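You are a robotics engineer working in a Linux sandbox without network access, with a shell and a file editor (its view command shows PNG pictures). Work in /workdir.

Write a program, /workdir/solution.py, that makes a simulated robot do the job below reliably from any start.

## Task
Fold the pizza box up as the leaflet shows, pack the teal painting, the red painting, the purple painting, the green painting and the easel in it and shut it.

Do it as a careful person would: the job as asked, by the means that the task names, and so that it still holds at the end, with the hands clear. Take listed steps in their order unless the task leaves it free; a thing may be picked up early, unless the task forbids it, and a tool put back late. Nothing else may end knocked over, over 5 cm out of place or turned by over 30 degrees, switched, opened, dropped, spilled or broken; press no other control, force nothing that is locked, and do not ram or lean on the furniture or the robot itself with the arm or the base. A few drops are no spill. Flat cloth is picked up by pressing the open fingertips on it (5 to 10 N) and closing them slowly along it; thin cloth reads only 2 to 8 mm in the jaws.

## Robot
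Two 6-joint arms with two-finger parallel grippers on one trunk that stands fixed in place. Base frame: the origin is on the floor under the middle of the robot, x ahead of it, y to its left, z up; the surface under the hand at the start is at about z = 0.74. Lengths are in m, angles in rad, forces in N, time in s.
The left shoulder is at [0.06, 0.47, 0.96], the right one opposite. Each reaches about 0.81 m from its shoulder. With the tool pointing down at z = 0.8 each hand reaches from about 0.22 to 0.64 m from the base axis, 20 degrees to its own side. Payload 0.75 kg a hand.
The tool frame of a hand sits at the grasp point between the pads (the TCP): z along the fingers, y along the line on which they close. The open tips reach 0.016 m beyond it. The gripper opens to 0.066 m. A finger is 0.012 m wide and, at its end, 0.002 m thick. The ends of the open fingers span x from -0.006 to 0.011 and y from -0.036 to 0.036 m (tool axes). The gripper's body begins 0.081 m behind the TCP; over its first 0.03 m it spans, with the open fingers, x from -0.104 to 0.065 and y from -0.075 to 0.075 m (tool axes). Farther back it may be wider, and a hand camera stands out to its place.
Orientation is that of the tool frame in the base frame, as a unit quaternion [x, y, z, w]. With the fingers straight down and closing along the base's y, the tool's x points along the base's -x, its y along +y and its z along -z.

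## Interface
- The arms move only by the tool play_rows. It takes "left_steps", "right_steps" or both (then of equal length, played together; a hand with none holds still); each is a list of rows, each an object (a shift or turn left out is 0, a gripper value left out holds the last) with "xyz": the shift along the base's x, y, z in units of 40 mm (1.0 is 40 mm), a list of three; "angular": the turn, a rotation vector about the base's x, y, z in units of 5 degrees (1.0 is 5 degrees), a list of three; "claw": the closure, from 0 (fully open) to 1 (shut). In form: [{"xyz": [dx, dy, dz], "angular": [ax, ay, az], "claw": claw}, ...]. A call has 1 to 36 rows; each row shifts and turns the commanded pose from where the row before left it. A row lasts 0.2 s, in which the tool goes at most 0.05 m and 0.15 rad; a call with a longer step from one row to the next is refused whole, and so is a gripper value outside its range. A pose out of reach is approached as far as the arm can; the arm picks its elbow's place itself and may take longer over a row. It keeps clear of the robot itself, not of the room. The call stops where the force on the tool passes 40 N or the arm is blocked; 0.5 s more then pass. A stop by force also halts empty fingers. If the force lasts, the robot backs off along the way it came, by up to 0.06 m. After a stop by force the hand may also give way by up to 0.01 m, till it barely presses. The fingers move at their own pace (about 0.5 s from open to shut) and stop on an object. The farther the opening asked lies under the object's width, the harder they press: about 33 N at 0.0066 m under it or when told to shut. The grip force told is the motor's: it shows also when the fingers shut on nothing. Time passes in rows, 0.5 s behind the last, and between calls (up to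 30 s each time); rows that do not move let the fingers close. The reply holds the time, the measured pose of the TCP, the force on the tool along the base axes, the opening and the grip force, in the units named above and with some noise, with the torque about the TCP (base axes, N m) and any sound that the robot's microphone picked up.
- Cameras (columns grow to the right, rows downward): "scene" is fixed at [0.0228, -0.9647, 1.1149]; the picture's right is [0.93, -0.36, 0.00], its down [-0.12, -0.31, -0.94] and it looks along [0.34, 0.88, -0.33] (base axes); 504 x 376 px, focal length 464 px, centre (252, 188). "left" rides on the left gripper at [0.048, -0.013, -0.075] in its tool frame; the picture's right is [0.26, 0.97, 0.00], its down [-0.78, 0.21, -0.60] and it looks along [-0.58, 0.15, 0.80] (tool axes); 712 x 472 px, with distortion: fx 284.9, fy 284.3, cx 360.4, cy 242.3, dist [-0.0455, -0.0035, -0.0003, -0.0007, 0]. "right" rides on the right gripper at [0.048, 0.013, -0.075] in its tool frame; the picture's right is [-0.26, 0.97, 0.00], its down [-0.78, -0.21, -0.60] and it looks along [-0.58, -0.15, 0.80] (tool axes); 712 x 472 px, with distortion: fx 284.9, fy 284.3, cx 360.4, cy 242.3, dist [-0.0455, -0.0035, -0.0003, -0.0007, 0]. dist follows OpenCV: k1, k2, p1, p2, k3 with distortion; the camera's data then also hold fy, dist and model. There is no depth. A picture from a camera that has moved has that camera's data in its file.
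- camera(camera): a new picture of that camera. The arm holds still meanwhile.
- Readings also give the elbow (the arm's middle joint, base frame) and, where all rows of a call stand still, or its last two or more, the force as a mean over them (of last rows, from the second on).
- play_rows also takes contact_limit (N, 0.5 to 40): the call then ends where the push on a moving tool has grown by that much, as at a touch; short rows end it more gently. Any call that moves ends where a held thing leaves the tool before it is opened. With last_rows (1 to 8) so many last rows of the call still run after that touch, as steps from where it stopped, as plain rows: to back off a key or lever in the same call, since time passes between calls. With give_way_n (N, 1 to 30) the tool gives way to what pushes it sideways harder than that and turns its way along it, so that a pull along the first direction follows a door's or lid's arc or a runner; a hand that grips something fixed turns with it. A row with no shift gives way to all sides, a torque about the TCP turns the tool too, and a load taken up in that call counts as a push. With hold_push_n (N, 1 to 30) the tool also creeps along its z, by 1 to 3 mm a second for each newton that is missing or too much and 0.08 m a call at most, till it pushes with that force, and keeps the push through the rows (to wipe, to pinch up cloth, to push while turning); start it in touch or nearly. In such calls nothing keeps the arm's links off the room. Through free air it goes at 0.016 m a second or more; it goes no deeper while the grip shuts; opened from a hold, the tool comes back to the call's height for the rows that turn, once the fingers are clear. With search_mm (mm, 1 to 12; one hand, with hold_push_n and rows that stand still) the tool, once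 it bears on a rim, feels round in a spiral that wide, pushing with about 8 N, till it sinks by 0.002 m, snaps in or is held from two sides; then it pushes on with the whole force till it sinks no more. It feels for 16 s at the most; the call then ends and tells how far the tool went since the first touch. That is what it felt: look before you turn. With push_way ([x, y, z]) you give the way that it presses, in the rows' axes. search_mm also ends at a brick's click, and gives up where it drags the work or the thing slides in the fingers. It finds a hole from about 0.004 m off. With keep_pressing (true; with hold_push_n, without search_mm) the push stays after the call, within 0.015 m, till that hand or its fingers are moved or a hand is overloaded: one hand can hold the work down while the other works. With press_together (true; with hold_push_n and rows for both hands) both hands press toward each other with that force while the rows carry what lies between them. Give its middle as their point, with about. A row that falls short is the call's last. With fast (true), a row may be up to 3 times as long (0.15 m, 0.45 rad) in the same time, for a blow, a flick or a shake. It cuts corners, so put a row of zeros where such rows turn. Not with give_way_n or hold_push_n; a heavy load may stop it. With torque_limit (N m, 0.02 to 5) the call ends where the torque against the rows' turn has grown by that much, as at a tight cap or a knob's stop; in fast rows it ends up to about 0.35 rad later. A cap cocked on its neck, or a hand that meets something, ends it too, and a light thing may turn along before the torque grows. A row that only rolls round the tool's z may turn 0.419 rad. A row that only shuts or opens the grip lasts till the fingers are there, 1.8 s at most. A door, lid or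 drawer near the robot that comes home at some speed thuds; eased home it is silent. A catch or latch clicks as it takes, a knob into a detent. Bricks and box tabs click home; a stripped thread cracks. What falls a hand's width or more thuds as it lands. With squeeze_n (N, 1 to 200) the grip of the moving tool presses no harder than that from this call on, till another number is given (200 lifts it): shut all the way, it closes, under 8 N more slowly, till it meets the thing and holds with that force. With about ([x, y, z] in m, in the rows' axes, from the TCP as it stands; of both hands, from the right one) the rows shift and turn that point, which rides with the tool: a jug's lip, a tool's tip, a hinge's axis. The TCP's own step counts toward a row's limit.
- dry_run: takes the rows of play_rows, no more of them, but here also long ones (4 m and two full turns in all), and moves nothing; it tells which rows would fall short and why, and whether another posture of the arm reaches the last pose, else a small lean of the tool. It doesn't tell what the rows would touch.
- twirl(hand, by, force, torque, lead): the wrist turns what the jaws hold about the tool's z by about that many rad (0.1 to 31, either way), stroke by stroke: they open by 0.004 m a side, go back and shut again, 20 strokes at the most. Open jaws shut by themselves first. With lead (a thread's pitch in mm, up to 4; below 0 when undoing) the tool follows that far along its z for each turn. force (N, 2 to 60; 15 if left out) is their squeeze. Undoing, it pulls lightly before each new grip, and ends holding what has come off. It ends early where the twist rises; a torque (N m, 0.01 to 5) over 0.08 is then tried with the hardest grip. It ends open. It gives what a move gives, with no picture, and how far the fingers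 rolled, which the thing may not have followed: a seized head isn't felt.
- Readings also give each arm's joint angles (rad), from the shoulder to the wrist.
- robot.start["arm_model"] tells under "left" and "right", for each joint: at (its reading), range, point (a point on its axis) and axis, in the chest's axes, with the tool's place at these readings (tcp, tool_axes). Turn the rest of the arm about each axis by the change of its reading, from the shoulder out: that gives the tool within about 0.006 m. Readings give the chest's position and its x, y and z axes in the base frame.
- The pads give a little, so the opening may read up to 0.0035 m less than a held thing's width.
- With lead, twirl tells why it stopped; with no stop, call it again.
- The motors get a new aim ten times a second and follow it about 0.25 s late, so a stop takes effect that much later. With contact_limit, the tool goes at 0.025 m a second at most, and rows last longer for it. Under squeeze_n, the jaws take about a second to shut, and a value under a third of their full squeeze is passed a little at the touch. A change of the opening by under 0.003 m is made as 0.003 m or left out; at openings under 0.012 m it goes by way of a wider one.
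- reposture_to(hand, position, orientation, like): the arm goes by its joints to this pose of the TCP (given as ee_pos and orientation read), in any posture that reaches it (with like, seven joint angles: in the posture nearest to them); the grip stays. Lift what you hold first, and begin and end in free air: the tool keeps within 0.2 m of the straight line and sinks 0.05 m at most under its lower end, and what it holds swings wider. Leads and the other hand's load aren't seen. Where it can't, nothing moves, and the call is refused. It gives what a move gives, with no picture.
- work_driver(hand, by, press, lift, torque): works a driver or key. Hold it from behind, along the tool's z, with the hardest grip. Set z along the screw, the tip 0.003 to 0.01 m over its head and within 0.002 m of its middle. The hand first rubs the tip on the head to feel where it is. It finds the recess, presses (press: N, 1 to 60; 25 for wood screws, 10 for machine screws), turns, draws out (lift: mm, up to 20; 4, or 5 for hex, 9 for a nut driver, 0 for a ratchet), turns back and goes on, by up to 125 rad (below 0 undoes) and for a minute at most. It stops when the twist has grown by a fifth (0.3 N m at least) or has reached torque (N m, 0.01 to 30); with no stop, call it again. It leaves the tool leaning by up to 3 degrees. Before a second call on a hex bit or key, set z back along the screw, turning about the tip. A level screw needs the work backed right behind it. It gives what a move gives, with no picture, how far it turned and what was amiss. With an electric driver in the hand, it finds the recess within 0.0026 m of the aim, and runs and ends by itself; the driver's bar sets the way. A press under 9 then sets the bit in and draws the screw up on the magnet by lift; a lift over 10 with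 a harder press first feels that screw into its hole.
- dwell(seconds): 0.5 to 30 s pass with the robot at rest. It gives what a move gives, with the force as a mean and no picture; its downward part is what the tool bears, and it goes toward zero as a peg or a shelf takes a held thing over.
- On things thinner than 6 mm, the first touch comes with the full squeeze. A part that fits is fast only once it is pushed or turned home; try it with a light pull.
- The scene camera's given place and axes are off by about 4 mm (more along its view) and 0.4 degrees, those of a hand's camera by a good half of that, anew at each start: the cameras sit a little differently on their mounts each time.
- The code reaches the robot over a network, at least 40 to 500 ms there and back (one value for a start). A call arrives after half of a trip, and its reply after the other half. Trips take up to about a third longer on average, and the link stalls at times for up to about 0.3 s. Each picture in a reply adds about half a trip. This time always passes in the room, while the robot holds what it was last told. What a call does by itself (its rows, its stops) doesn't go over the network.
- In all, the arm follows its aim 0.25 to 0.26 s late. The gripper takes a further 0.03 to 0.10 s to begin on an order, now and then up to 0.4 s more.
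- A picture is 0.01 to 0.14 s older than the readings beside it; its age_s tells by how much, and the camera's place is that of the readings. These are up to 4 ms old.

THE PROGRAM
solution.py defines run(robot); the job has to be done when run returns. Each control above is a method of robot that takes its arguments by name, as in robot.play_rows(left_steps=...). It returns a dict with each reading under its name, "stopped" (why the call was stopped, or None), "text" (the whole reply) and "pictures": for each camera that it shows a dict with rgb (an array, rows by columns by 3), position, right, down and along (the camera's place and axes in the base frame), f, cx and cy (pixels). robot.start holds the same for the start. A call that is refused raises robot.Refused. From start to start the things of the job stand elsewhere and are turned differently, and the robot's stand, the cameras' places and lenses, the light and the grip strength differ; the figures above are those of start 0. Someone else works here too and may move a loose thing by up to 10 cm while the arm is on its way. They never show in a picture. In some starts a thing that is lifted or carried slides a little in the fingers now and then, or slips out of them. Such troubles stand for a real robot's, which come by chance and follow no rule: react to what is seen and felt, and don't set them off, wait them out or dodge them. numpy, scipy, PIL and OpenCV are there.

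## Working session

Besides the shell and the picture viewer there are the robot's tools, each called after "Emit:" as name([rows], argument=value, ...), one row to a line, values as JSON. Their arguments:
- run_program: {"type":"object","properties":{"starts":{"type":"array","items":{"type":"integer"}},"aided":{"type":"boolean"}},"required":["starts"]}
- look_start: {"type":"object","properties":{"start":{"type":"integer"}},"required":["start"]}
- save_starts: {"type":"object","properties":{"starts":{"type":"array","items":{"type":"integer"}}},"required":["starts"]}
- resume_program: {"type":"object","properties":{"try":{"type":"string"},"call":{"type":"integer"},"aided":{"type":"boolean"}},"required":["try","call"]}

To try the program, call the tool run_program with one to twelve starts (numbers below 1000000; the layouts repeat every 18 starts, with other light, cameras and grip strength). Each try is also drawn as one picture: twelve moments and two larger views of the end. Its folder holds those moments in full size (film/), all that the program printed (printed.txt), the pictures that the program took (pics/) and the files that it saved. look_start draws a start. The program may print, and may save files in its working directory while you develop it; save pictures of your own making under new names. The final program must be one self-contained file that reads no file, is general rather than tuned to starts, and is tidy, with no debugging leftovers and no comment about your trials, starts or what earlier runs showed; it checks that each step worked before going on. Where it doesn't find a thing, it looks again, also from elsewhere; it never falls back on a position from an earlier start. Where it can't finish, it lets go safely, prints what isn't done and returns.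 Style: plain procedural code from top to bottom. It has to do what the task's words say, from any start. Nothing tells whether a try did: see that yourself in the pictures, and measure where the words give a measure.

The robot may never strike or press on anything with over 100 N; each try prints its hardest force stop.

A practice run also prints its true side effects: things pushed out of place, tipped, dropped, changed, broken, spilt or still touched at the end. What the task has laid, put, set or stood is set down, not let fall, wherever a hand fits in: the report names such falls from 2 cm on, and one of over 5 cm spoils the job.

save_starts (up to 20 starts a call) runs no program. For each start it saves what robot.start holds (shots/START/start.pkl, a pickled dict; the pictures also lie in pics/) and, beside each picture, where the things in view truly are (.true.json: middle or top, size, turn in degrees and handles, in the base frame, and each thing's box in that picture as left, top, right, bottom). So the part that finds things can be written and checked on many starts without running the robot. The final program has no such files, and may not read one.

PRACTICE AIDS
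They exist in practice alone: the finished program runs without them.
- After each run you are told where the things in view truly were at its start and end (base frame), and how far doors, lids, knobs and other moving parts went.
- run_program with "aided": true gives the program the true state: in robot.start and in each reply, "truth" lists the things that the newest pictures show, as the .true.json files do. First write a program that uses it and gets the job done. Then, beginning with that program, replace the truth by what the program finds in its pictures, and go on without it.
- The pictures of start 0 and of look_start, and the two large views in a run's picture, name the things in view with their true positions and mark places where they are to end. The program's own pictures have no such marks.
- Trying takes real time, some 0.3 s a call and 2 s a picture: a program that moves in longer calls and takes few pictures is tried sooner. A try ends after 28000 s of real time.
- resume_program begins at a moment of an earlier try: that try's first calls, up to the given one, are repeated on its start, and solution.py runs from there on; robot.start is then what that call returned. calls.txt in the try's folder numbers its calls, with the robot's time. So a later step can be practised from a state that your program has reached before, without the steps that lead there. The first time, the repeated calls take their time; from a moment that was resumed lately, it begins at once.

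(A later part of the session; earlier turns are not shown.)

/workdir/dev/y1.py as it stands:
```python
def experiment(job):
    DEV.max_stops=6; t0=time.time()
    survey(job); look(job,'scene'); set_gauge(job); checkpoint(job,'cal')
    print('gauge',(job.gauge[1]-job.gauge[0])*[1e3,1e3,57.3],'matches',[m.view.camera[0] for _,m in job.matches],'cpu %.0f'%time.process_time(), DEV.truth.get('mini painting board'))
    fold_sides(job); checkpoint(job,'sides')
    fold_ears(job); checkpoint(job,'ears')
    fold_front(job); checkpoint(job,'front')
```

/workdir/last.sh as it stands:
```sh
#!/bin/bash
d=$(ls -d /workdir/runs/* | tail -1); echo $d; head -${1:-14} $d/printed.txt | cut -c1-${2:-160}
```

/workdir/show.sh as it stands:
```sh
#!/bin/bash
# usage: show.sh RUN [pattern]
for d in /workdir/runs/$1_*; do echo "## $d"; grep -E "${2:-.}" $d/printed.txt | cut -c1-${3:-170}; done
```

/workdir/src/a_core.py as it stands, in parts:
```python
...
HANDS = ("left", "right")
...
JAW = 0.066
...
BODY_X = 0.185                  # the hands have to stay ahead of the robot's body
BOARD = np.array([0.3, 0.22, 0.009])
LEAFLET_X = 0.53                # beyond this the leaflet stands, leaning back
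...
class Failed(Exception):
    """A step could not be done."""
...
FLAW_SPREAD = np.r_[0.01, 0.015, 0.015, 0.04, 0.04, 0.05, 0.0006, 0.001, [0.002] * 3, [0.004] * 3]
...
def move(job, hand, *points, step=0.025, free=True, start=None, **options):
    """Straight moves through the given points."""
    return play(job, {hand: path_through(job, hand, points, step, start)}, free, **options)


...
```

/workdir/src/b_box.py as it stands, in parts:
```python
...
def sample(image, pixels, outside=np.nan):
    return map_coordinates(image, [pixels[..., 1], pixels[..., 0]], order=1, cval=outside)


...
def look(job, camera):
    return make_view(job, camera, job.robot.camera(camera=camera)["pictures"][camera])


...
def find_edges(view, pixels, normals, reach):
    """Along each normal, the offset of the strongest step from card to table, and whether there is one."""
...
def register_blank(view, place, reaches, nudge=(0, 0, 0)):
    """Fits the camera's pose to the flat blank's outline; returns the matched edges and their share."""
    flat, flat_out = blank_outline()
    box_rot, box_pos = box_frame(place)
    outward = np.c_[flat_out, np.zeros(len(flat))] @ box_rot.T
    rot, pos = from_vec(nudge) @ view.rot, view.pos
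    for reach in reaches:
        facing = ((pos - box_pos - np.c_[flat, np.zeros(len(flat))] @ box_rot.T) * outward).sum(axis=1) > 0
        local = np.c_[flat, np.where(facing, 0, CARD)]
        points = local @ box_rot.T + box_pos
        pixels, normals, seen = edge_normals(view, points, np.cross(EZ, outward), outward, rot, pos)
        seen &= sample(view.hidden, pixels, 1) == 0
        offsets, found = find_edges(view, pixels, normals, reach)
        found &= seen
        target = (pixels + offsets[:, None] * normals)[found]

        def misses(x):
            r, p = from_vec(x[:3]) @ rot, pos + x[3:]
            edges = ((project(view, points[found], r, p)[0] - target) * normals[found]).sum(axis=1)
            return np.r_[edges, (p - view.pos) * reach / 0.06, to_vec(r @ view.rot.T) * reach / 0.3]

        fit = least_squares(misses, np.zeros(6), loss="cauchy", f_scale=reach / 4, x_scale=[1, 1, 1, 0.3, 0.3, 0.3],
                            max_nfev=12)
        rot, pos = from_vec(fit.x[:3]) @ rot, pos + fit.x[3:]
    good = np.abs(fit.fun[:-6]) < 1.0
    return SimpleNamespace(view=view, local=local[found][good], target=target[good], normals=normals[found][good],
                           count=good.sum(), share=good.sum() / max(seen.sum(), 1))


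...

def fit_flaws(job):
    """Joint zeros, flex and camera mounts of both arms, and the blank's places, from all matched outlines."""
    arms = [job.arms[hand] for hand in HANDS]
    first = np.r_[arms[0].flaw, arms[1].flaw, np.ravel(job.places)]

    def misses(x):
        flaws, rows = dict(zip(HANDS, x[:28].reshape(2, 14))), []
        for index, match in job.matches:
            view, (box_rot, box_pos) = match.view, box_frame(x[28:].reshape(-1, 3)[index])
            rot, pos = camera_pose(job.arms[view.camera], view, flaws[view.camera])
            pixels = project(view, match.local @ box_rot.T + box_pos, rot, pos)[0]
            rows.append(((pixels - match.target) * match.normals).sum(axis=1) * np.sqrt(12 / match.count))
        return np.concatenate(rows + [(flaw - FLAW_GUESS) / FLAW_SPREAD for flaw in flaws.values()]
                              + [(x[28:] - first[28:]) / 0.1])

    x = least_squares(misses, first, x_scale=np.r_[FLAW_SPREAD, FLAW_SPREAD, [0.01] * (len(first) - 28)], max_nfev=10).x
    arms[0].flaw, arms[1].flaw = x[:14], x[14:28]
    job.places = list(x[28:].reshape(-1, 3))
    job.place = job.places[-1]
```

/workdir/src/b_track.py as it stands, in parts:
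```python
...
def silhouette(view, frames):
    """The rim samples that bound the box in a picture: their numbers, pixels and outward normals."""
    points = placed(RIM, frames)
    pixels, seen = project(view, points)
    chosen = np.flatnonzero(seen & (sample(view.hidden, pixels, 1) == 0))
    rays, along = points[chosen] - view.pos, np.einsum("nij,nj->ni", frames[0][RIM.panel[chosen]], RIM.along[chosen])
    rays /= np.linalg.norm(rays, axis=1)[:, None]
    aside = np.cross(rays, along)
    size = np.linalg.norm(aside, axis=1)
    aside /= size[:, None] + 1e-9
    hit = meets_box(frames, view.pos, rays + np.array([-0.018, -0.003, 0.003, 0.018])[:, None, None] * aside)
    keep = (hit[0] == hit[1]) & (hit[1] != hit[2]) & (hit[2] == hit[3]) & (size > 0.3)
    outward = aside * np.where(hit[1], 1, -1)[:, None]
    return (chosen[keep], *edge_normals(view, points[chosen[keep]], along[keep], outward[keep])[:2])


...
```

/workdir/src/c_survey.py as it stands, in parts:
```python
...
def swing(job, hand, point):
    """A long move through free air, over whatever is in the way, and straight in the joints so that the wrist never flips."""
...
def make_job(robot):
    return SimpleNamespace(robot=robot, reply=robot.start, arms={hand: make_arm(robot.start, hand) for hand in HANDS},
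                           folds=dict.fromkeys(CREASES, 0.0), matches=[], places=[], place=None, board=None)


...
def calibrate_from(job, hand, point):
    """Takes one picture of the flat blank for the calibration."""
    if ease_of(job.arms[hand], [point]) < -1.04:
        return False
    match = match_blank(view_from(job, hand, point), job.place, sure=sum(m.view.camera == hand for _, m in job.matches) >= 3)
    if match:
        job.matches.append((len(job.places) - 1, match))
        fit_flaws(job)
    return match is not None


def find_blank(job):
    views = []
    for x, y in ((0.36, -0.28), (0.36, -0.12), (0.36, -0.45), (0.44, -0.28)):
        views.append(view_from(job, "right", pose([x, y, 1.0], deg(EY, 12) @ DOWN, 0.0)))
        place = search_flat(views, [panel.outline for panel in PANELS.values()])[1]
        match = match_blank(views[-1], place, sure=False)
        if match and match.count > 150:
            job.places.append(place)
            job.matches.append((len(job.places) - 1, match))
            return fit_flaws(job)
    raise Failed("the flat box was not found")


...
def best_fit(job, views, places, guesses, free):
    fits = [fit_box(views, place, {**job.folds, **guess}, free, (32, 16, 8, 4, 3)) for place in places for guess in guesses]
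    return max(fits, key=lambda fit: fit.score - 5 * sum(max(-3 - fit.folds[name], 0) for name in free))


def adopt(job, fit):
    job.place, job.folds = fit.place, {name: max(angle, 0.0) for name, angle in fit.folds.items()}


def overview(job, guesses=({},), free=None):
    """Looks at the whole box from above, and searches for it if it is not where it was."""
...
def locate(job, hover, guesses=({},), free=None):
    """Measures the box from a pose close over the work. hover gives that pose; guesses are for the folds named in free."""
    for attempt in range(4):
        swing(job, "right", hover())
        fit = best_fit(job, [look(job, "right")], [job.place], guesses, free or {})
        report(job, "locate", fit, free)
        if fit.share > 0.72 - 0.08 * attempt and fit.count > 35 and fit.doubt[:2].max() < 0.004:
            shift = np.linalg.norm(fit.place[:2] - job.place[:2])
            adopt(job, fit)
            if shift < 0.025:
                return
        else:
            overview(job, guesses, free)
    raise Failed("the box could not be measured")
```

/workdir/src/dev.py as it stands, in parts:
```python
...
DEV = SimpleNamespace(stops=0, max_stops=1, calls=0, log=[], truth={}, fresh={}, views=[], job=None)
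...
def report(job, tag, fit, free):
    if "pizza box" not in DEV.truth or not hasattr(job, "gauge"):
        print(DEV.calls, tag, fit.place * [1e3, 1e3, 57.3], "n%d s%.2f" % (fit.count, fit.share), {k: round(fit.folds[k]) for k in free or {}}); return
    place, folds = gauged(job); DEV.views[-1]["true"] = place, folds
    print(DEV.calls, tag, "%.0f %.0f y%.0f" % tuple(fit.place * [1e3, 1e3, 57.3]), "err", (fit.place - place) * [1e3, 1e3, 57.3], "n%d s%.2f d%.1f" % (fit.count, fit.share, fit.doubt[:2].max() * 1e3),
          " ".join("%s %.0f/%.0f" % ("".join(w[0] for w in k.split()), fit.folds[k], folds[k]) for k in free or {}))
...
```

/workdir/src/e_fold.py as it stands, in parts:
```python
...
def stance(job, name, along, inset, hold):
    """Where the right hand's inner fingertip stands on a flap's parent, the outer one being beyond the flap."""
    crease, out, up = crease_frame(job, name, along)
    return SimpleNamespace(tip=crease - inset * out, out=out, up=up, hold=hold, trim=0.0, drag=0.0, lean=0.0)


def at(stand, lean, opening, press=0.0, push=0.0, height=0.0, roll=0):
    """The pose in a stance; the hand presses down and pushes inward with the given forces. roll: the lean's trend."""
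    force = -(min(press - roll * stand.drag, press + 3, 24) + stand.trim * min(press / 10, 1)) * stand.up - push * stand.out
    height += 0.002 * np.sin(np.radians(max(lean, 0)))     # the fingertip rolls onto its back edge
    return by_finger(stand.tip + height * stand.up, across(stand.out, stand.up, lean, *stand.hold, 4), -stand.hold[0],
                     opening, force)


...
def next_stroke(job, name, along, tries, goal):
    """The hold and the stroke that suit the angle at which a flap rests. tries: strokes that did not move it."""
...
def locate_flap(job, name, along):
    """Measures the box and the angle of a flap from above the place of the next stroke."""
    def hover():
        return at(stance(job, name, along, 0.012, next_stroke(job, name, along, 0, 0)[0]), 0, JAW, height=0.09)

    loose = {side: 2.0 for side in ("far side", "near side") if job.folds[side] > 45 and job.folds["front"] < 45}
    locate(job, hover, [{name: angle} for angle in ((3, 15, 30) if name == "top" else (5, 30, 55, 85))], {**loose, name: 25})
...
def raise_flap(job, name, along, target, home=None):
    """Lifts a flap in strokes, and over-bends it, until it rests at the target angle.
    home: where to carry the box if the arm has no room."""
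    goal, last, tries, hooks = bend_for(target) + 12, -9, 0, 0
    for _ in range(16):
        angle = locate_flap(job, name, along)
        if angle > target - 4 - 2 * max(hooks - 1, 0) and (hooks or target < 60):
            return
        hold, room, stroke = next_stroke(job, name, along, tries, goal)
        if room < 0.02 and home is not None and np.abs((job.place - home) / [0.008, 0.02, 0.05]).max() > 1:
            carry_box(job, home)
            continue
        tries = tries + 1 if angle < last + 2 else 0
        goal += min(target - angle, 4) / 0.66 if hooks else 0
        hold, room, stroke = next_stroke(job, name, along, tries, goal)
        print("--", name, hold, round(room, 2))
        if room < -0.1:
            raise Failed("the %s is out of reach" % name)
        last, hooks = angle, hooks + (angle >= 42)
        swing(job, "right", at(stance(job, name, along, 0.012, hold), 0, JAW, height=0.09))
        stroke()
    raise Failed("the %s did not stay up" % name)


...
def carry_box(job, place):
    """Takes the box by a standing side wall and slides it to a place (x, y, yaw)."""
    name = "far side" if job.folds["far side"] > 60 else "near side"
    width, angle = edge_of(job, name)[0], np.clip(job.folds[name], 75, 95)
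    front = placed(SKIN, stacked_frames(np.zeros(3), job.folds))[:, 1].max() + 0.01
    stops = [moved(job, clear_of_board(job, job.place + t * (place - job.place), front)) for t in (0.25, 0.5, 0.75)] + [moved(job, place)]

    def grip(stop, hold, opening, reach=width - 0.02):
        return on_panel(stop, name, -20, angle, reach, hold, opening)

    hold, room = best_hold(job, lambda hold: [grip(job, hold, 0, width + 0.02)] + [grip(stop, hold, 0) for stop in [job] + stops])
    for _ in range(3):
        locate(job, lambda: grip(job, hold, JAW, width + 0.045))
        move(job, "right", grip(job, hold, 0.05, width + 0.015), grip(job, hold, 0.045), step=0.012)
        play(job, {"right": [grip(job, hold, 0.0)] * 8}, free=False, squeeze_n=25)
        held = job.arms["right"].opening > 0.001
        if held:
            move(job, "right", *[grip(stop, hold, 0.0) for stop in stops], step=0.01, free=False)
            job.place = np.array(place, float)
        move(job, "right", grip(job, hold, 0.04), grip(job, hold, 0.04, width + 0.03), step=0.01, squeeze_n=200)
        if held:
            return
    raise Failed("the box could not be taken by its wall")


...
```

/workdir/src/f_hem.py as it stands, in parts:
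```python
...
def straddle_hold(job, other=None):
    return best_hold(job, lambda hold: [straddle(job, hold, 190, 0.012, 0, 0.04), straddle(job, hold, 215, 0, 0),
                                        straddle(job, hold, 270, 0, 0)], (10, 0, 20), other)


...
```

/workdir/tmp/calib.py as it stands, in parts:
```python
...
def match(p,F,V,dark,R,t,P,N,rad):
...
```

View /workdir/tmp/a.png

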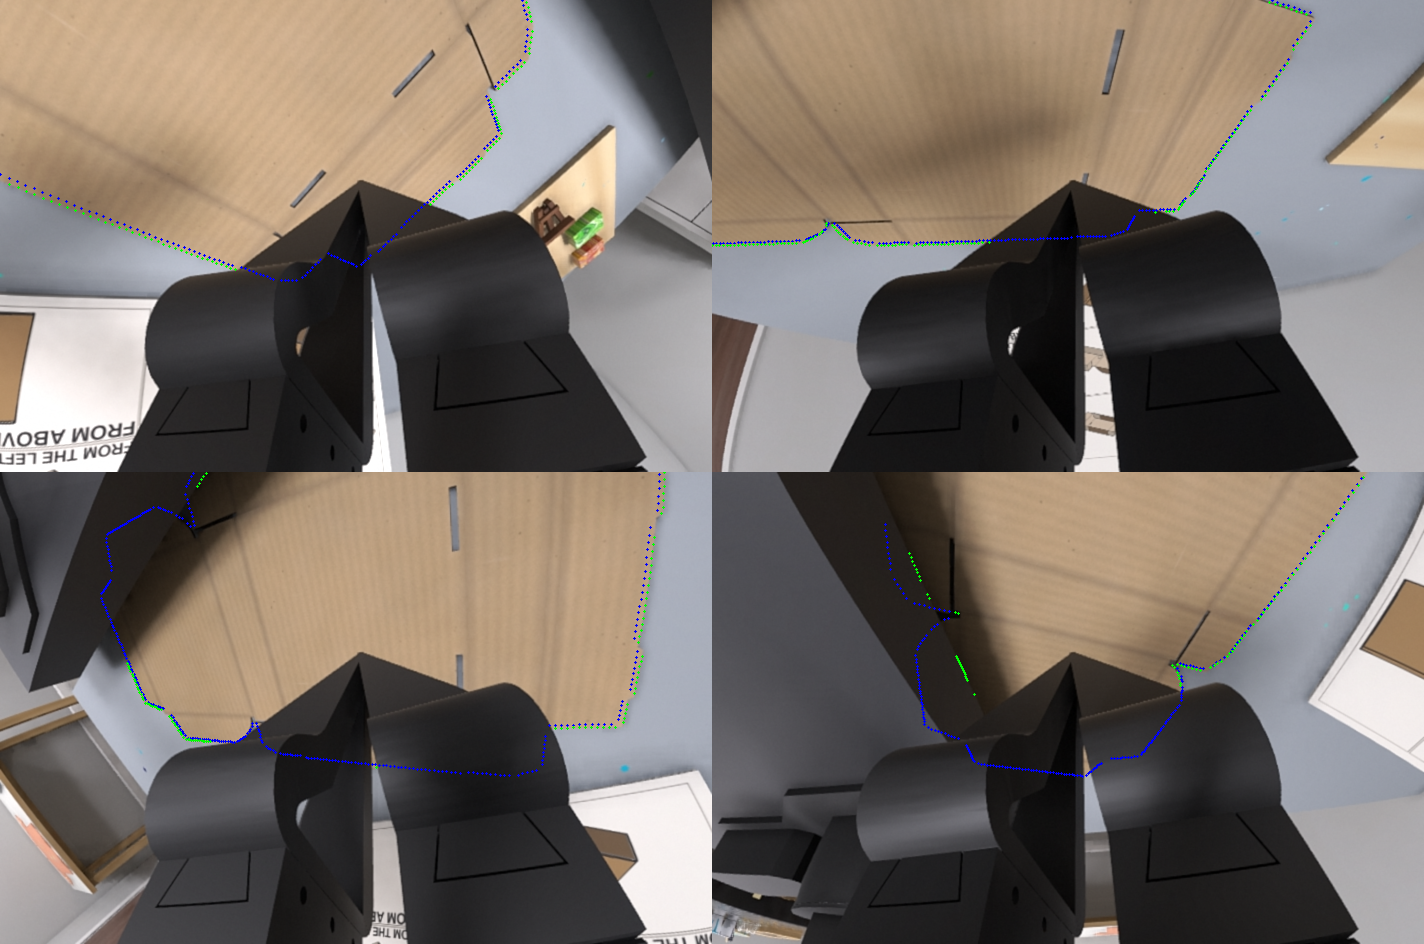

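```bash
cd /workdir; python3 - <<'E'
import re
def sub(path, a, b):
    s=open(path).read(); assert s.count(a)==1, (path, a, s.count(a)); open(path,'w').write(s.replace(a,b))
sub('src/b_box.py', """        seen &= sample(view.hidden, pixels, 1) == 0
        offsets, found = find_edges(view, pixels, normals, reach)""", """        seen &= (sample(view.hidden, pixels, 1) == 0) & (points[:, 0] > SHADE_X)
        offsets, found = find_edges(view, pixels, normals, reach)""")
sub('src/a_core.py', """BOARD = np.array""", """SHADE_X = 0.215                 # nearer than this, the body hides or darkens the table
BOARD = np.array""")
sub('src/b_track.py', """seen & (sample(view.hidden, pixels, 1) == 0))""", """seen & (sample(view.hidden, pixels, 1) == 0) & (points[:, 0] > SHADE_X))""")
sub('src/b_box.py', '''def fit_flaws(job):
    """Joint zeros, flex and camera mounts of both arms, and the blank's places, from all matched outlines."""
    arms = [job.arms[hand] for hand in HANDS]
''', '''def add_match(job, match):
    """Fits joint zeros, flex and camera mounts of both arms, and the blank's places, to all matched outlines.
    A new match that does not agree with the others is left out; tells if it was taken."""
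    arms, matches = [job.arms[hand] for hand in HANDS], job.matches + [(len(job.places) - 1, match)]
''')
sub('src/b_box.py', "for index, match in job.matches:", "for index, match in matches:")
sub('src/b_box.py', '''    x = least_squares(misses, first, x_scale=np.r_[FLAW_SPREAD, FLAW_SPREAD, [0.01] * (len(first) - 28)], max_nfev=10).x
    arms[0].flaw, arms[1].flaw = x[:14], x[14:28]
    job.places = list(x[28:].reshape(-1, 3))
    job.place = job.places[-1]
''', '''    fit = least_squares(misses, first, x_scale=np.r_[FLAW_SPREAD, FLAW_SPREAD, [0.01] * (len(first) - 28)], max_nfev=10)
    print("match", match.view.camera, match.count, "%.2f" % match.share, "%.1f" % (fit.cost - job.misfit))
    if fit.cost > job.misfit + 16:
        return False
    arms[0].flaw, arms[1].flaw = fit.x[:14], fit.x[14:28]
    job.matches, job.misfit, job.places = matches, fit.cost, list(fit.x[28:].reshape(-1, 3))
    job.place = job.places[-1]
    return True
''')
sub('src/c_survey.py', "matches=[], places=[]", "matches=[], misfit=0.0, places=[]")
sub('src/c_survey.py', '''    if match:
        job.matches.append((len(job.places) - 1, match))
        fit_flaws(job)
    return match is not None
''', '''    return match is not None and add_match(job, match)
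''')
sub('src/c_survey.py', '''            job.places.append(place)
            job.matches.append((len(job.places) - 1, match))
            return fit_flaws(job)
''', '''            job.places.append(place)
            if add_match(job, match):
                return
''')
sub('src/c_survey.py', '''    for attempt in range(4):
        swing(job, "right", hover())
        fit = best_fit(job, [look(job, "right")], [job.place], guesses, free or {})
        report(job, "locate", fit, free)
        if fit.share > 0.72 - 0.08 * attempt and fit.count > 35 and fit.doubt[:2].max() < 0.004:
            shift = np.linalg.norm(fit.place[:2] - job.place[:2])
            adopt(job, fit)
            if shift < 0.025:
                return
        else:
            overview(job, guesses, free)
    raise Failed("the box could not be measured")
''', '''    swing(job, "right", hover())
    fit = best_fit(job, [look(job, "right")], [job.place], guesses, free or {})
    report(job, "locate", fit, free)
    if fit.share > 0.85 and fit.count > 50 and fit.doubt[:2].max() < 0.002:
        return adopt(job, fit)
    overview(job, guesses, free)
''')
sub('src/c_survey.py', '''"""Measures the box from a pose close over the work. hover gives that pose; guesses are for the folds named in free."""''',
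 '''"""Measures the box from a pose close over the work, or else from high up. guesses are for the folds named in free."""''')
s=open('src/c_survey.py').read().replace('swing(job, "right", hover())','swing(job, "right", hover)'); open('src/c_survey.py','w').write(s)
sub('src/e_fold.py', '''    def hover():
        return at(stance(job, name, along, 0.012, next_stroke(job, name, along, 0, 0)[0]), 0, JAW, height=0.09)

''', '''    hover = at(stance(job, name, along, 0.012, next_stroke(job, name, along, 0, 0)[0]), 0, JAW, height=0.09)
''')
sub('src/e_fold.py', '''        locate(job, lambda: grip(job, hold, JAW, width + 0.045))
        move(job, "right", grip(job, hold, 0.05, width + 0.015), grip(job, hold, 0.045), step=0.012)
''', '''        locate(job, grip(job, hold, JAW, width + 0.045))
        swing(job, "right", grip(job, hold, JAW, width + 0.045))
        move(job, "right", grip(job, hold, 0.05, width + 0.015), grip(job, hold, 0.045), step=0.012)
''')
sub('src/e_fold.py', '''        if room < -0.1:
            raise Failed("the %s is out of reach" % name)
''', '''        if room < -0.1 or tries > 5:
            break
''')
sub('src/e_fold.py', '''raise Failed("the %s did not stay up" % name)''', '''raise Failed("the %s could not be folded up" % name)''')
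sub('src/f_hem.py', '''    def hover():
        return at(stance(job, "front", 0, 0.0, straddle_hold(job)[0]), 0, JAW, height=0.11)

''', '''    hover = at(stance(job, "front", 0, 0.0, straddle_hold(job)[0]), 0, JAW, height=0.11)
''')
E
./mk.sh dev/y1.py
```

```text
(no output)
```

Emit:
run_program(starts=[0,6,11], aided=true)

```text
start 0: the program ran to its end; ended at 841 s after 317 calls; force stops 0; side effects: art box right front ear is still touched; picture: runs/082_start0/film.png
truly, at the start (base frame, m): pizza box middle [0.319, -0.186, 0.741], turned 158.0 degrees; teal painting middle [0.472, 0.347, 0.757], turned 159.0 degrees; pizza box inside top [0.319, -0.187, 0.743], turned 158.0 degrees; red painting middle [0.388, 0.38, 0.757], turned 160.0 degrees; purple painting middle [0.438, 0.259, 0.757], turned 157.0 degrees; green painting middle [0.354, 0.291, 0.757], turned 161.0 degrees; easel middle [0.362, 0.186, 0.758], turned 159.0 degrees; pizza box right front ear middle [0.251, -0.032, 0.741], turned to -0.0 degrees (shut 90.0, open 0.0); pizza box inner wall middle [0.382, -0.028, 0.741], turned to 0.0 degrees (shut 90.0, open 0.0); pizza box wall top middle [0.372, -0.053, 0.741], turned to -0.0 degrees (shut 90.0, open 0.0); pizza box front wall middle [0.362, -0.078, 0.741], turned to -0.0 degrees (shut 90.0, open 0.0); pizza box right side middle [0.207, -0.141, 0.741], turned to 0.0 degrees (shut 90.0, open 0.0); pizza box left front ear middle [0.475, -0.122, 0.741], turned to -0.0 degrees (shut 90.0, open 0.0); mini painting board middle [0.396, 0.275, 0.744], turned 159.0 degrees; pizza box left side middle [0.431, -0.231, 0.741], turned to 0.0 degrees (shut 90.0, open 0.0); pizza box right back ear middle [0.165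, -0.248, 0.741], turned to 0.0 degrees (shut 90.0, open 0.0)
truly, at the end (base frame, m): pizza box middle [0.365, -0.24, 0.742], turned 180.0 degrees; teal painting middle [0.472, 0.347, 0.757], turned 159.0 degrees; pizza box inside top [0.365, -0.241, 0.743], turned 180.0 degrees; red painting middle [0.388, 0.38, 0.757], turned 160.0 degrees; purple painting middle [0.438, 0.259, 0.757], turned 157.0 degrees; green painting middle [0.354, 0.291, 0.757], turned 161.0 degrees; easel middle [0.362, 0.186, 0.758], turned 159.0 degrees; pizza box right front ear middle [0.289, -0.132, 0.768], turned to 51.3 degrees (shut 90.0, open 0.0); pizza box right side middle [0.265, -0.239, 0.765], turned to 82.0 degrees (shut 90.0, open 0.0); pizza box front wall middle [0.366, -0.124, 0.742], turned to 0.7 degrees (shut 90.0, open 0.0); pizza box wall top middle [0.366, -0.097, 0.744], turned to 33.5 degrees (shut 90.0, open 0.0); pizza box right back ear middle [0.291, -0.331, 0.769], turned to 82.8 degrees (shut 90.0, open 0.0); pizza box inner wall middle [0.367, -0.075, 0.759], turned to -0.4 degrees (shut 90.0, open 0.0); pizza box left front ear middle [0.438, -0.148, 0.77], turned to 81.4 degrees (shut 90.0, open 0.0); pizza box back wall middle [0.364, -0.355, 0.742], turned to -0.0 degrees (shut 90.0, open 0.0); pizza box left back ear middle [0.439, -0.332, 0.77], turned to 83.3 degrees (shut 90.0, open 0.0)
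truly, parts that move: pizza box right front ear turns from 90 (shut) to 0 (open) degrees: -0 at the start, -8.6 to 145.8 on the way, 51.3 at the end; pizza box inner wall turns from 90 (shut) to 0 (open) degrees: 0 at the start, -0.4 to 14.8 on the way, -0.4 at the end; pizza box wall top turns from 90 (shut) to 0 (open) degrees: -0 at the start, -0.1 to 65.7 on the way, 33.5 at the end; pizza box front wall turns from 90 (shut) to 0 (open) degrees: -0 at the start, -1.6 to 0.7 on the way, 0.7 at the end; pizza box right side turns from 90 (shut) to 0 (open) degrees: 0 at the start, 0 to 138.7 on the way, 82 at the end; pizza box left front ear turns from 90 (shut) to 0 (open) degrees: -0 at the start, -7.3 to 141.5 on the way, 81.4 at the end; pizza box left side turns from 90 (shut) to 0 (open) degrees: 0 at the start, 0 to 138 on the way, 80.3 at the end; pizza box right back ear turns from 90 (shut) to 0 (open) degrees: 0 at the start, -8.6 to 144.4 on the way, 82.8 at the end
 err [-0.7 -0.5  0.2] n138 s0.99 d2.0 fs 80/80 ns 82/81
182 overview 418 -246 y-5 err [ 0.  -0.1 -0.2] n262 s0.95 d0.6 fs 80/80 ns 81/81
CHECKPOINT sides call 182 t 461 411 -252 y-6 t0 | s80,81 fe3,-1 be-1,-1
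184 locate 418 -247 y-5 err [ 0.2 -1.1 -0. ] n148 s0.97 d1.4 
191 overview 400 -250 y-4 err [ 0.1 -0.6 -0.2] n268 s0.99 d0.5 fs 80/80 ns 81/81 ffe 0/1 fbe -0/-1 nbe -1/-1
195 hold (30, 0) [-47 168 6.0][-47 168 6.0] op0 gf26 F[1 -3 15] 393 -254 y-5 t0 | s80,81 fe1,-1 be-1,-1
-- far front ear -1 0.31
200 turned [80 66 31.6][79 68 31.7] op2 gf33 F[-3 -1 5] 390 -254 y-5 t0 | s89,81 fe142,-1 be-1,-1
-- far back ear -1 0.5
207 turned [77 -62 32.0][79 -61 32.0] op2 gf33 F[-5 -2 3] 393 -253 y-4 t0 | s90,81 fe82,-1 be145,-1
-- near back ear 1 0.37
214 turned [-78 -62 32.7][-79 -61 32.7] op2 gf33 F[3 2 -3] 393 -253 y-4 t0 | s80,89 fe82,-1 be84,144 F-1,0,1
220 overview 400 -247 y-4 err [ 0.  -0.2 -0.3] n289 s0.95 d0.4 fs 80/80 ns 81/81 nfe 12/-1
224 hold (35, -7.5) [75 179 6.3][75 179 6.3] op0 gf25 F[-2 2 17] 393 -252 y-4 t0 | s80,81 fe82,-1 be84,83
-- near front ear 1 0.19
229 turned [-81 64 31.7][-80 65 31.7] op2 gf33 F[5 7 0] 395 -253 y-3 t0 | s80,89 fe82,146 be84,83 F-2,0,1
CHECKPOINT ears call 233 t 634 395 -253 y-3 t0 | s80,81 fe82,84 be84,83 F-1,0,1
235 locate 402 -247 y-2 err [-0.1  0.2  0.1] n80 s0.99 d1.2 fs 80/80 ns 81/81 t -0/0
-- top (1, 0) 0.32
255 locate 400 -253 y-2 err [0.2 0.  0. ] n78 s0.99 d1.1 fs 81/80 ns 81/81 t 10/10
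-- top (1, 0) 0.35
274 locate 398 -257 y-1 err [-0.4  0.2 -0. ] n55 s0.98 d1.2 fs 81/80 ns 81/81 t 17/17
-- top (1, 0) 0.36
290 locate 397 -262 y-1 err [ 0.  -0.3 -0. ] n51 s0.98 d1.2 fs 81/80 ns 81/81 t 23/23
-- top (1, 0) 0.4
295 lift 51 [1 126 4.6][0 165 36.3] op50 gf0 F[-0 1 16] 390 -267 y-2 t0 | s80,81 fe81,84 be83,83 F-0,66,12
299 locate 397 -262 y-1 err [-0.2 -0.6  0. ] n55 s0.98 d1.3 fs 81/80 ns 81/81 t 31/32
CHECKPOINT top call 299 t 784 390 -267 y-2 t0 | s80,81 fe81,84 be83,83 F-0,32,1
301 locate 396 -262 y-1 err [-0.7 -1.5  0.1] n136 s0.98 d1.4 
308 locate 372 -234 y0 err [-0.3 -0.9  0.1] n57 s1.00 d1.1 fs 81/80 ns 81/81 t 31/31
plough (0, 40) 0.16453620567899163
311 hold (20, 0) [-32 -29 4.7][-32 -29 4.7] op0 gf23 F[3 3 25] 365 -239 y0 t0 | s80,81 fe81,84 be83,83 F0,31,1
314 start [-60 196 19.4][-60 196 19.4] op0 gf26 F[-4 6 4] 365 -239 y0 t0 | s80,81 fe81,84 be83,83 F0,31,1
316 over [-63 66 25.5][-63 66 25.5] op0 gf26 F[-3 6 5] 365 -240 y0 t0 | s80,82 fe81,53 be83,83 F1,34,-0
FAILED the front wall did not come up

start 6: the program ran to its end; ended at 568 s after 223 calls; force stops 0; side effects: none; picture: runs/082_start6/film.png
truly, at the start (base frame, m): pizza box middle [0.419, -0.271, 0.741], turned 162.0 degrees; teal painting middle [0.296, 0.081, 0.757], turned -73.0 degrees; pizza box inside top [0.418, -0.273, 0.743], turned 162.0 degrees; red painting middle [0.322, -0.005, 0.757], turned -73.0 degrees; purple painting middle [0.387, 0.108, 0.757], turned -75.0 degrees; green painting middle [0.413, 0.022, 0.757], turned -71.0 degrees; easel middle [0.491, 0.092, 0.758], turned -73.0 degrees; pizza box right front ear middle [0.341, -0.122, 0.741], turned to -0.0 degrees (shut 90.0, open 0.0); pizza box right side middle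 [0.304, -0.234, 0.741], turned to 0.0 degrees (shut 90.0, open 0.0); pizza box front wall middle [0.455, -0.161, 0.741], turned to -0.0 degrees (shut 90.0, open 0.0); pizza box wall top middle [0.463, -0.135, 0.741], turned to -0.0 degrees (shut 90.0, open 0.0); pizza box inner wall middle [0.472, -0.109, 0.741], turned to 0.0 degrees (shut 90.0, open 0.0); pizza box right back ear middle [0.269, -0.343, 0.741], turned to 0.0 degrees (shut 90.0, open 0.0); mini painting board middle [0.4, 0.065, 0.744], turned -73.0 degrees; pizza box back wall middle [0.383, -0.381, 0.741], turned to -0.0 degrees (shut 90.0, open 0.0); pizza box left front ear middle [0.57, -0.197, 0.741], turned to -0.0 degrees (shut 90.0, open 0.0)
truly, at the end (base frame, m): pizza box middle [0.398, -0.315, 0.742], turned 176.0 degrees; teal painting middle [0.296, 0.081, 0.757], turned -73.0 degrees; pizza box inside top [0.398, -0.316, 0.743], turned 176.0 degrees; red painting middle [0.322, -0.005, 0.757], turned -73.0 degrees; purple painting middle [0.387, 0.108, 0.757], turned -75.0 degrees; green painting middle [0.413, 0.022, 0.757], turned -71.0 degrees; easel middle [0.491, 0.092, 0.758], turned -73.0 degrees; pizza box right back ear middle [0.317, -0.401, 0.77], turned to 82.6 degrees (shut 90.0, open 0.0); pizza box right side middle [0.297, -0.308, 0.766], turned to 79.5 degrees (shut 90.0, open 0.0); pizza box back wall middle [0.39, -0.43, 0.741], turned to 0.2 degrees (shut 90.0, open 0.0); pizza box left back ear middle [0.466, -0.411, 0.77], turned to 83.5 degrees (shut 90.0, open 0.0); pizza box right lid wing middle [0.272, -0.536, 0.742], turned to 0.1 degrees (shut 90.0, open 0.0); pizza box lid middle [0.382, -0.54, 0.741], turned to -0.0 degrees (shut 90.0, open 0.0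); pizza box left side middle [0.498, -0.322, 0.766], turned to 79.8 degrees (shut 90.0, open 0.0); pizza box right front ear middle [0.305, -0.191, 0.766], turned to -1.0 degrees (shut 90.0, open 0.0); pizza box left lid wing middle [0.493, -0.551, 0.742], turned to 0.1 degrees (shut 90.0, open 0.0)
truly, parts that move: pizza box right front ear turns from 90 (shut) to 0 (open) degrees: -0 at the start, -7.8 to -0 on the way, -1 at the end; pizza box right side turns from 90 (shut) to 0 (open) degrees: 0 at the start, 0 to 138 on the way, 79.5 at the end; pizza box front wall turns from 90 (shut) to 0 (open) degrees: -0 at the start, -1.7 to 0.1 on the way, -1.1 at the end; pizza box wall top turns from 90 (shut) to 0 (open) degrees: -0 at the start, -0.1 to 0.5 on the way, 0.4 at the end; pizza box inner wall turns from 90 (shut) to 0 (open) degrees: 0 at the start, 0 to 1 on the way, 0.4 at the end; pizza box right back ear turns from 90 (shut) to 0 (open) degrees: 0 at the start, -7.9 to 143.9 on the way, 82.6 at the end; pizza box back wall turns from 90 (shut) to 0 (open) degrees: -0 at the start, -0.1 to 0.3 on the way, 0.2 at the end; pizza box left front ear turns from 90 (shut) to 0 (open) degrees: -0 at the start, -6.2 to 145.5 on the way, 83.7 at the end
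 26/25
-- far side (-1, 0) 0.35
87 lift 46 [116 -1 32.7][80 -0 3.4] op46 gf3 F[5 2 13] 406 -271 y-19 t0 | s80,0
91 locate 409 -269 y-18 err [-0.4 -0.3 -0. ] n85 s0.97 d1.3 fs 41/40
-- far side (-1, 0) 0.35
99 lift 33 [96 -2 22.6][72 -1 3.4] op31 gf0 F[1 -1 13] 405 -271 y-19 t0 | s111,0
103 locate 408 -269 y-18 err [-0.8  0.3 -0.2] n80 s1.00 d1.4 fs 58/57
-- far side (-1, 0) 0.33
111 hook 144 op 22.6 [78 -2 18.7][60 -2 3.4] op23 gf2 F[5 2 18] 404 -272 y-19 t0 | s138,0 fe-6,0 be-6,0
115 locate 413 -273 y-19 err [ 6.  -3.  -0.6] n53 s0.73 d1.6 fs 90/80
117 overview 408 -270 y-18 err [ 0.1 -0.7 -0.2] n279 s0.98 d0.5 fs 81/80
119 locate 409 -268 y-18 err [ 1.8  2.  -0.2] n154 s0.92 d1.4 
126 locate 395 -315 y-4 err [-1.3 -0.5 -0.2] n158 s0.99 d0.9 fs 76/80 ns 0/0
-- near side (1, 0) 0.19
145 locate 397 -314 y-3 err [-1.1  0.  -0.2] n165 s0.98 d1.0 fs 75/79 ns 10/13
-- near side (1, 0) 0.22
161 locate 406 -318 y-4 err [-1.7 -1.7 -0.2] n122 s0.98 d1.0 fs 75/79 ns 26/25
-- near side (1, 0) 0.24
166 lift 45 [-81 -4 2.9][-116 -4 31.2] op45 gf2 F[-15 -6 31] 401 -319 y-4 t0 | s79,79 fe-1,0 be-1,0
170 locate 407 -316 y-4 err [-0.6 -0.2 -0.1] n139 s0.98 d1.0 fs 75/79 ns 38/38
-- near side (1, 0) 0.24
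175 lift 36 [-73 -2 2.7][-100 -2 24.4] op35 gf0 F[-14 -8 32] 400 -319 y-4 t0 | s79,104 fe-1,0 be-1,0
179 locate 405 -316 y-4 err [-0.5 -0.1  0.1] n134 s0.98 d1.1 fs 74/79 ns 52/52
-- near side (1, 0) 0.27
185 hook 144 op 20.3 [-65 -1 2.9][-80 -1 16.1] op20 gf0 F[-11 -6 26] 399 -318 y-4 t0 | s79,138 fe-1,-8 be-1,-8
189 locate 402 -316 y-4 err [-2.8 -0.3 -0.5] n160 s0.78 d1.2 fs 71/79 ns 82/79
191 overview 406 -316 y-4 err [ 0.3 -0.5 -0.2] n279 s0.99 d0.5 fs 80/79 ns 80/79
CHECKPOINT sides call 191 t 464 400 -318 y-4 t0 | s79,79 fe-1,-1 be-1,-1
193 overview 406 -316 y-4 err [ 0.2 -0.6 -0.2] n272 s0.99 d0.5 fs 80/79 ns 80/79 ffe -0/-1 fbe -1/-1 nbe -1/-1
197 hold (35, 0) [-48 170 4.2][-48 170 4.2] op0 gf22 F[7 -14 14] 399 -317 y-4 t0 | s79,79 fe-1,-1 be-1,-1
-- far front ear -1 0.43
202 turned [82 65 32.5][80 66 32.5] op2 gf29 F[-6 -2 6] 396 -316 y-5 t0 | s90,79 fe146,-1 be-1,-1
-- far back ear -1 0.5
209 turned [79 -62 32.1][80 -61 32.1] op2 gf25 F[-3 -0 5] 400 -315 y-4 t0 | s89,79 fe84,-1 be145,-1 F-1,0,0
-- near back ear 1 0.35
216 turned [-76 -61 32.3][-78 -60 32.3] op2 gf29 F[5 7 -6] 398 -316 y-4 t0 | s80,89 fe84,-1 be84,144 F-2,0,1
222 overview 404 -313 y-4 err [ 0.1 -0.2 -0.2] n291 s0.95 d0.4 fs 81/80 ns 80/80 nfe 12/-1
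FAILED the left arm cannot reach [ 0.5 -0.1  0.8]

start 11: the program ran to its end; ended at 587 s after 237 calls; force stops 0; side effects: none; picture: runs/082_start11/film.png
truly, at the start (base frame, m): pizza box middle [0.449, -0.374, 0.741], turned -179.0 degrees; teal painting middle [0.337, 0.09, 0.757], turned -61.0 degrees; pizza box inside top [0.449, -0.376, 0.743], turned -179.0 degrees; red painting middle [0.381, 0.011, 0.757], turned -60.0 degrees; purple painting middle [0.419, 0.137, 0.757], turned -62.0 degrees; green painting middle [0.464, 0.058, 0.757], turned -58.0 degrees; easel middle [0.524, 0.144, 0.758], turned -61.0 degrees; mini painting board middle [0.442, 0.097, 0.744], turned -61.0 degrees; pizza box right front ear middle [0.327, -0.259, 0.741], turned to -0.0 degrees (shut 90.0, open 0.0); pizza box inner wall middle [0.446, -0.204, 0.741], turned to 0.0 degrees (shut 90.0, open 0.0); pizza box wall top middle [0.447, -0.231, 0.741], turned to -0.0 degrees (shut 90.0, open 0.0); pizza box front wall middle [0.447, -0.259, 0.741], turned to -0.0 degrees (shut 90.0, open 0.0); pizza box right side middle [0.328, -0.376, 0.741], turned to 0.0 degrees (shut 90.0, open 0.0); pizza box left front ear middle [0.568, -0.255, 0.741], turned to -0.0 degrees (shut 90.0, open 0.0); pizza box left side middle [0.57, -0.373, 0.741], turned to 0.0 degrees (shut 90.0, open 0.0); pizza box right back ear middle [0.33, -0.492, 0.741], turned to 0.0 degrees (shut 90.0, open 0.0)
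truly, at the end (base frame, m): pizza box middle [0.407, -0.296, 0.742], turned 178.0 degrees; teal painting middle [0.337, 0.09, 0.757], turned -61.0 degrees; pizza box inside top [0.407, -0.298, 0.743], turned 178.0 degrees; red painting middle [0.381, 0.011, 0.757], turned -60.0 degrees; purple painting middle [0.419, 0.137, 0.757], turned -62.0 degrees; green painting middle [0.464, 0.058, 0.757], turned -58.0 degrees; easel middle [0.524, 0.144, 0.758], turned -61.0 degrees; pizza box inner wall middle [0.414, -0.126, 0.741], turned to 0.1 degrees (shut 90.0, open 0.0); pizza box wall top middle [0.413, -0.153, 0.742], turned to -0.1 degrees (shut 90.0, open 0.0); pizza box left front ear middle [0.481, -0.207, 0.769], turned to 82.6 degrees (shut 90.0, open 0.0); pizza box front wall middle [0.411, -0.181, 0.742], turned to 0.0 degrees (shut 90.0, open 0.0); pizza box right front ear middle [0.31, -0.175, 0.765], turned to -1.1 degrees (shut 90.0, open 0.0); pizza box left side middle [0.506, -0.3, 0.765], turned to 82.5 degrees (shut 90.0, open 0.0); mini painting board middle [0.442, 0.097, 0.744], turned -61.0 degrees; pizza box right side middle [0.306, -0.292, 0.765], turned to 80.0 degrees (shut 90.0, open 0.0); pizza box right back ear middle [0.329, -0.385, 0.77], turned to 82.6 degrees (shut 90.0, open 0.0)
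truly, parts that move: pizza box right front ear turns from 90 (shut) to 0 (open) degrees: -0 at the start, -9.1 to -0 on the way, -1.1 at the end; pizza box inner wall turns from 90 (shut) to 0 (open) degrees: 0 at the start, 0 to 0.8 on the way, 0.1 at the end; pizza box wall top turns from 90 (shut) to 0 (open) degrees: -0 at the start, -0.2 to 0.2 on the way, -0.1 at the end; pizza box front wall turns from 90 (shut) to 0 (open) degrees: -0 at the start, -0.9 to 0.1 on the way, 0 at the end; pizza box right side turns from 90 (shut) to 0 (open) degrees: 0 at the start, 0 to 138.7 on the way, 80 at the end; pizza box left front ear turns from 90 (shut) to 0 (open) degrees: -0 at the start, -19 to 144.4 on the way, 82.6 at the end; pizza box left side turns from 90 (shut) to 0 (open) degrees: 0 at the start, 0 to 142.8 on the way, 82.5 at the end; pizza box right back ear turns from 90 (shut) to 0 (open) degrees: 0 at the start, -9.2 to 144.1 on the way, 82.6 at the end
60 -1 3.4][-78 -1 19.2] op24 gf0 F[-11 -3 24] 465 -373 y2 t0 | s0,139 fe0,-9 be0,-9
104 locate 456 -374 y1 err [0.2 0.2 0. ] n119 s0.78 d0.9 ns 82/80
106 overview 456 -375 y1 err [ 0.2 -0.6  0. ] n258 s0.98 d0.9 ns 81/80
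108 locate 457 -375 y1 err [ 0.4 -0.5  0.1] n141 s0.92 d0.8 
115 locate 400 -300 y-4 err [0.1 0.1 0. ] n88 s0.98 d1.1 ns 81/80 fs -0/0
-- far side (-1, 0) 0.15
134 locate 393 -302 y-3 err [ 1.1 -0.   0.2] n102 s1.00 d1.2 ns 81/80 fs 12/14
-- far side (-1, 0) 0.15
151 locate 383 -304 y-3 err [0.6 0.2 0.3] n58 s1.00 d1.3 ns 81/80 fs 26/26
-- far side (-1, 0) 0.15
157 lift 45 [126 1 32.0][91 2 3.8] op45 gf0 F[7 0 10] 378 -305 y-2 t0 | s63,79 fe0,-1 be0,-1
161 locate 370 -305 y-3 err [-0.   0.6  0.2] n59 s1.00 d1.4 ns 81/79 fs 32/33
-- far side (-1, 0) 0.15
166 lift 41 [111 2 29.6][78 3 3.6] op41 gf0 F[7 1 11] 373 -306 y-2 t0 | s88,79 fe0,-1 be0,-1
170 locate 364 -306 y-3 err [-0.1 -0.2  0.1] n59 s1.00 d1.6 ns 81/79 fs 44/43
-- far side (-1, 0) 0.14
178 hook 144 op 16.9 [87 -0 14.3][74 -0 3.5] op16 gf0 F[5 0 18] 367 -306 y-3 t0 | s128,79 fe0,-1 be0,-1
182 locate 368 -307 y-4 err [12.1  0.7 -1.4] n23 s0.51 d4.5 ns 81/79 fs 113/74
184 overview 356 -308 y-3 err [ 0.8 -0.4 -0.2] n208 s0.99 d1.4 ns 80/79 fs 75/74
-- far side (-1, 0) 0.13
  STOP 188 stopped in row 25 (right hand): the held thing left the tool; the commanded pose is now th
189 hook 150 op 26.4 [70 -1 23.2][50 -1 5.4] op27 gf2 F[-0 -1 3] 363 -307 y-2 t0 | s141,79 fe-13,-1 be-13,-1
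194 locate 356 -307 y-3 err [0.2 0.3 0.2] n30 s0.86 d3.4 fs 79/82 ns 80/79
196 overview 356 -307 y-3 err [ 0.4 -0.2 -0.1] n215 s0.96 d0.6 fs 83/82 ns 80/79
CHECKPOINT sides call 196 t 461 363 -307 y-2 t0 | s82,79 fe-6,-1 be-7,-1
198 locate 356 -305 y-3 err [0.2 1.3 0.2] n140 s0.90 d1.2 
205 overview 400 -300 y-3 err [ 0.6 -0.3 -0.1] n264 s0.99 d0.5 fs 83/82 ns 80/79 ffe -0/-6 fbe -6/-7 nbe -1/-1
209 hold (30, 0) [-45 169 6.2][-45 169 6.2] op0 gf26 F[7 -12 14] 407 -299 y-3 t0 | s82,79 fe-6,-1 be-7,-1
-- far front ear -1 0.31
214 turned [79 63 31.3][78 64 31.3] op2 gf33 F[-6 -2 2] 408 -297 y-2 t0 | s90,79 fe144,-1 be-7,-1 F-1,0,0
-- far back ear -1 0.5
221 turned [76 -62 31.2][77 -61 31.2] op2 gf33 F[-8 0 2] 408 -297 y-2 t0 | s90,79 fe83,-1 be145,-1
-- near back ear 1 0.35
228 turned [-78 -64 31.6][-79 -63 31.6] op2 gf32 F[6 5 -4] 407 -297 y-2 t0 | s83,90 fe83,-1 be83,144
234 overview 399 -298 y-3 err [ 0.3 -0.2 -0.1] n284 s0.95 d0.5 fs 83/82 ns 81/80 nfe 5/-1
FAILED the left arm cannot reach [ 0.5 -0.1  0.8]
```

```bash
cd /workdir; cat >> src/dev.py <<'E'

_print = print
def print(*a, **k):
    if DEV.job is None and __name__ in ("solution",) and not DEV.calls: return _print(*a, **k)
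    with open("dev.txt", "a") as f: _print(*a, file=f)
    if a and str(a[0]).startswith(("FAILED", "CHECKPOINT")): _print(*a)
E
sed -i 's#\$d/printed.txt#$d/dev.txt#' show.sh last.sh
grep -l "plough" dev/*.py; grep -n "050\|053\|056" -r dev/*.py | head; ls runs | tr '\n' ' '; grep -E "match" runs/082_start*/printed.txt | cut -d: -f2 | tr '\n' ';' | cut -c1-1500
```

```text
dev/x2.py:13:    R=across(out,up,-3,sign); op=0.053+inset
002_start0 003_start1 003_start16 004_start16 005_start16 006_start16 007_start16 008_start16 009_start16 010_start16 011_start16 012_start16 013_start16 014_start16 015_start16 016_start10 016_start5 017_start5 018_start5 019_start5 020_start5 021_start5 022_start13 023_start5 024_start5 025_start5 026_start5 027_start5 028_start5 029_start5 030_start5 031_start5 032_start5 033_start5 034_start5 035_start5 036_start5 037_start5 038_start16 039_start16 040_start16 041_start16 042_start16 043_start16 044_start16 045_start16 046_start16 047_start16 048_start16 049_start16 050_start16 051_start16 052_start16 053_start16 054_start16 055_start16 056_start16 057_start16 058_start16 059_start16 060_start16 061_start16 062_start16 063_start16 064_start16 065_start16 066_start16 067_start16 068_start16 069_start16 070_start16 071_start16 072_start16 073_start16 074_start16 075_start16 076_start16 077_start16 078_start16 079_start16 080_start0 080_start11 080_start6 081_start0 081_start11 081_start6 082_start0 082_start11 082_start6 match right 160 1.00 2.6;match right 80 0.96 0.1;match right 63 0.97 1.3;match right 86 0.84 1.0;match right 131 0.75 0.6;match right 99 0.93 1.4;match right 60 0.97 0.6;match right 76 0.99 0.2;match left 98 0.84 4.3;match left 115 1.00 1.1;match left 157 0.98 1.0;match left 83 0.97 2.7;match left 138 1.00 0.8;match left 111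 0.99 0.3;match left 233 0.95 2.5;gauge [6.2 5.2 0.6] matches ['r', 'r', 'r', 'r', 'r', 'r', 'r', 'r', 'l', 'l', 'l', 'l', 'l', 'l', 'l'] cpu 8 {'name';match right 165 0.59 1.0;match right 123 0.99 0.9;match right 80 0.84 1.2;match right 70 0.91 0.7;match right 102 0.96 1.3;match right 153 0.88 0.9;match right 94 0.95 3.6;match right 82 1.00 3.2;match right 138 0.99 2.4;match right 126 0.99 1.4;match left 153 0.98 5.0;match left 199 0.94 2.1;match left 173 0.92 1.1;match left 146 0.99 0.9;match left 158 0.97 0.5;gauge [-8.8 -1.4 -0.8] matches ['r', 'r', 'r', 'r', 'r', 'r', 'r', 'r', 'r', 'r', 'l', 'l', 'l', 'l', 'l'] cpu 8 {'name';match right 209 0.91 0.6;match right 96 0.94 1.4;match right 77 0.61 1.0;match right 89 0.77 0.7;match right 140 0.77 1.7;match right 197 0.99 1.6;match right 121 0.83 0.5;match right 93 0.97 0.5;match right 166 0.87 0.9;match right 127 0.98 0.6;match left 168 0.57 7.7;match left 156 0.98 2.2;match left 117 0.82 3.0;match left 248 0.85 1.8;match left 170 0.63 1.8;match left 228 0.79 4.4;match left 132 0.84 2.2;gauge [5.2 2.6 0.4] matches ['r', 'r', 'r', 'r', 'r', 'r', 'r', 'r', 'r', 'r', 'l', 'l', 'l', 'l', 'l', 'l', 'l'] cpu 11 
```

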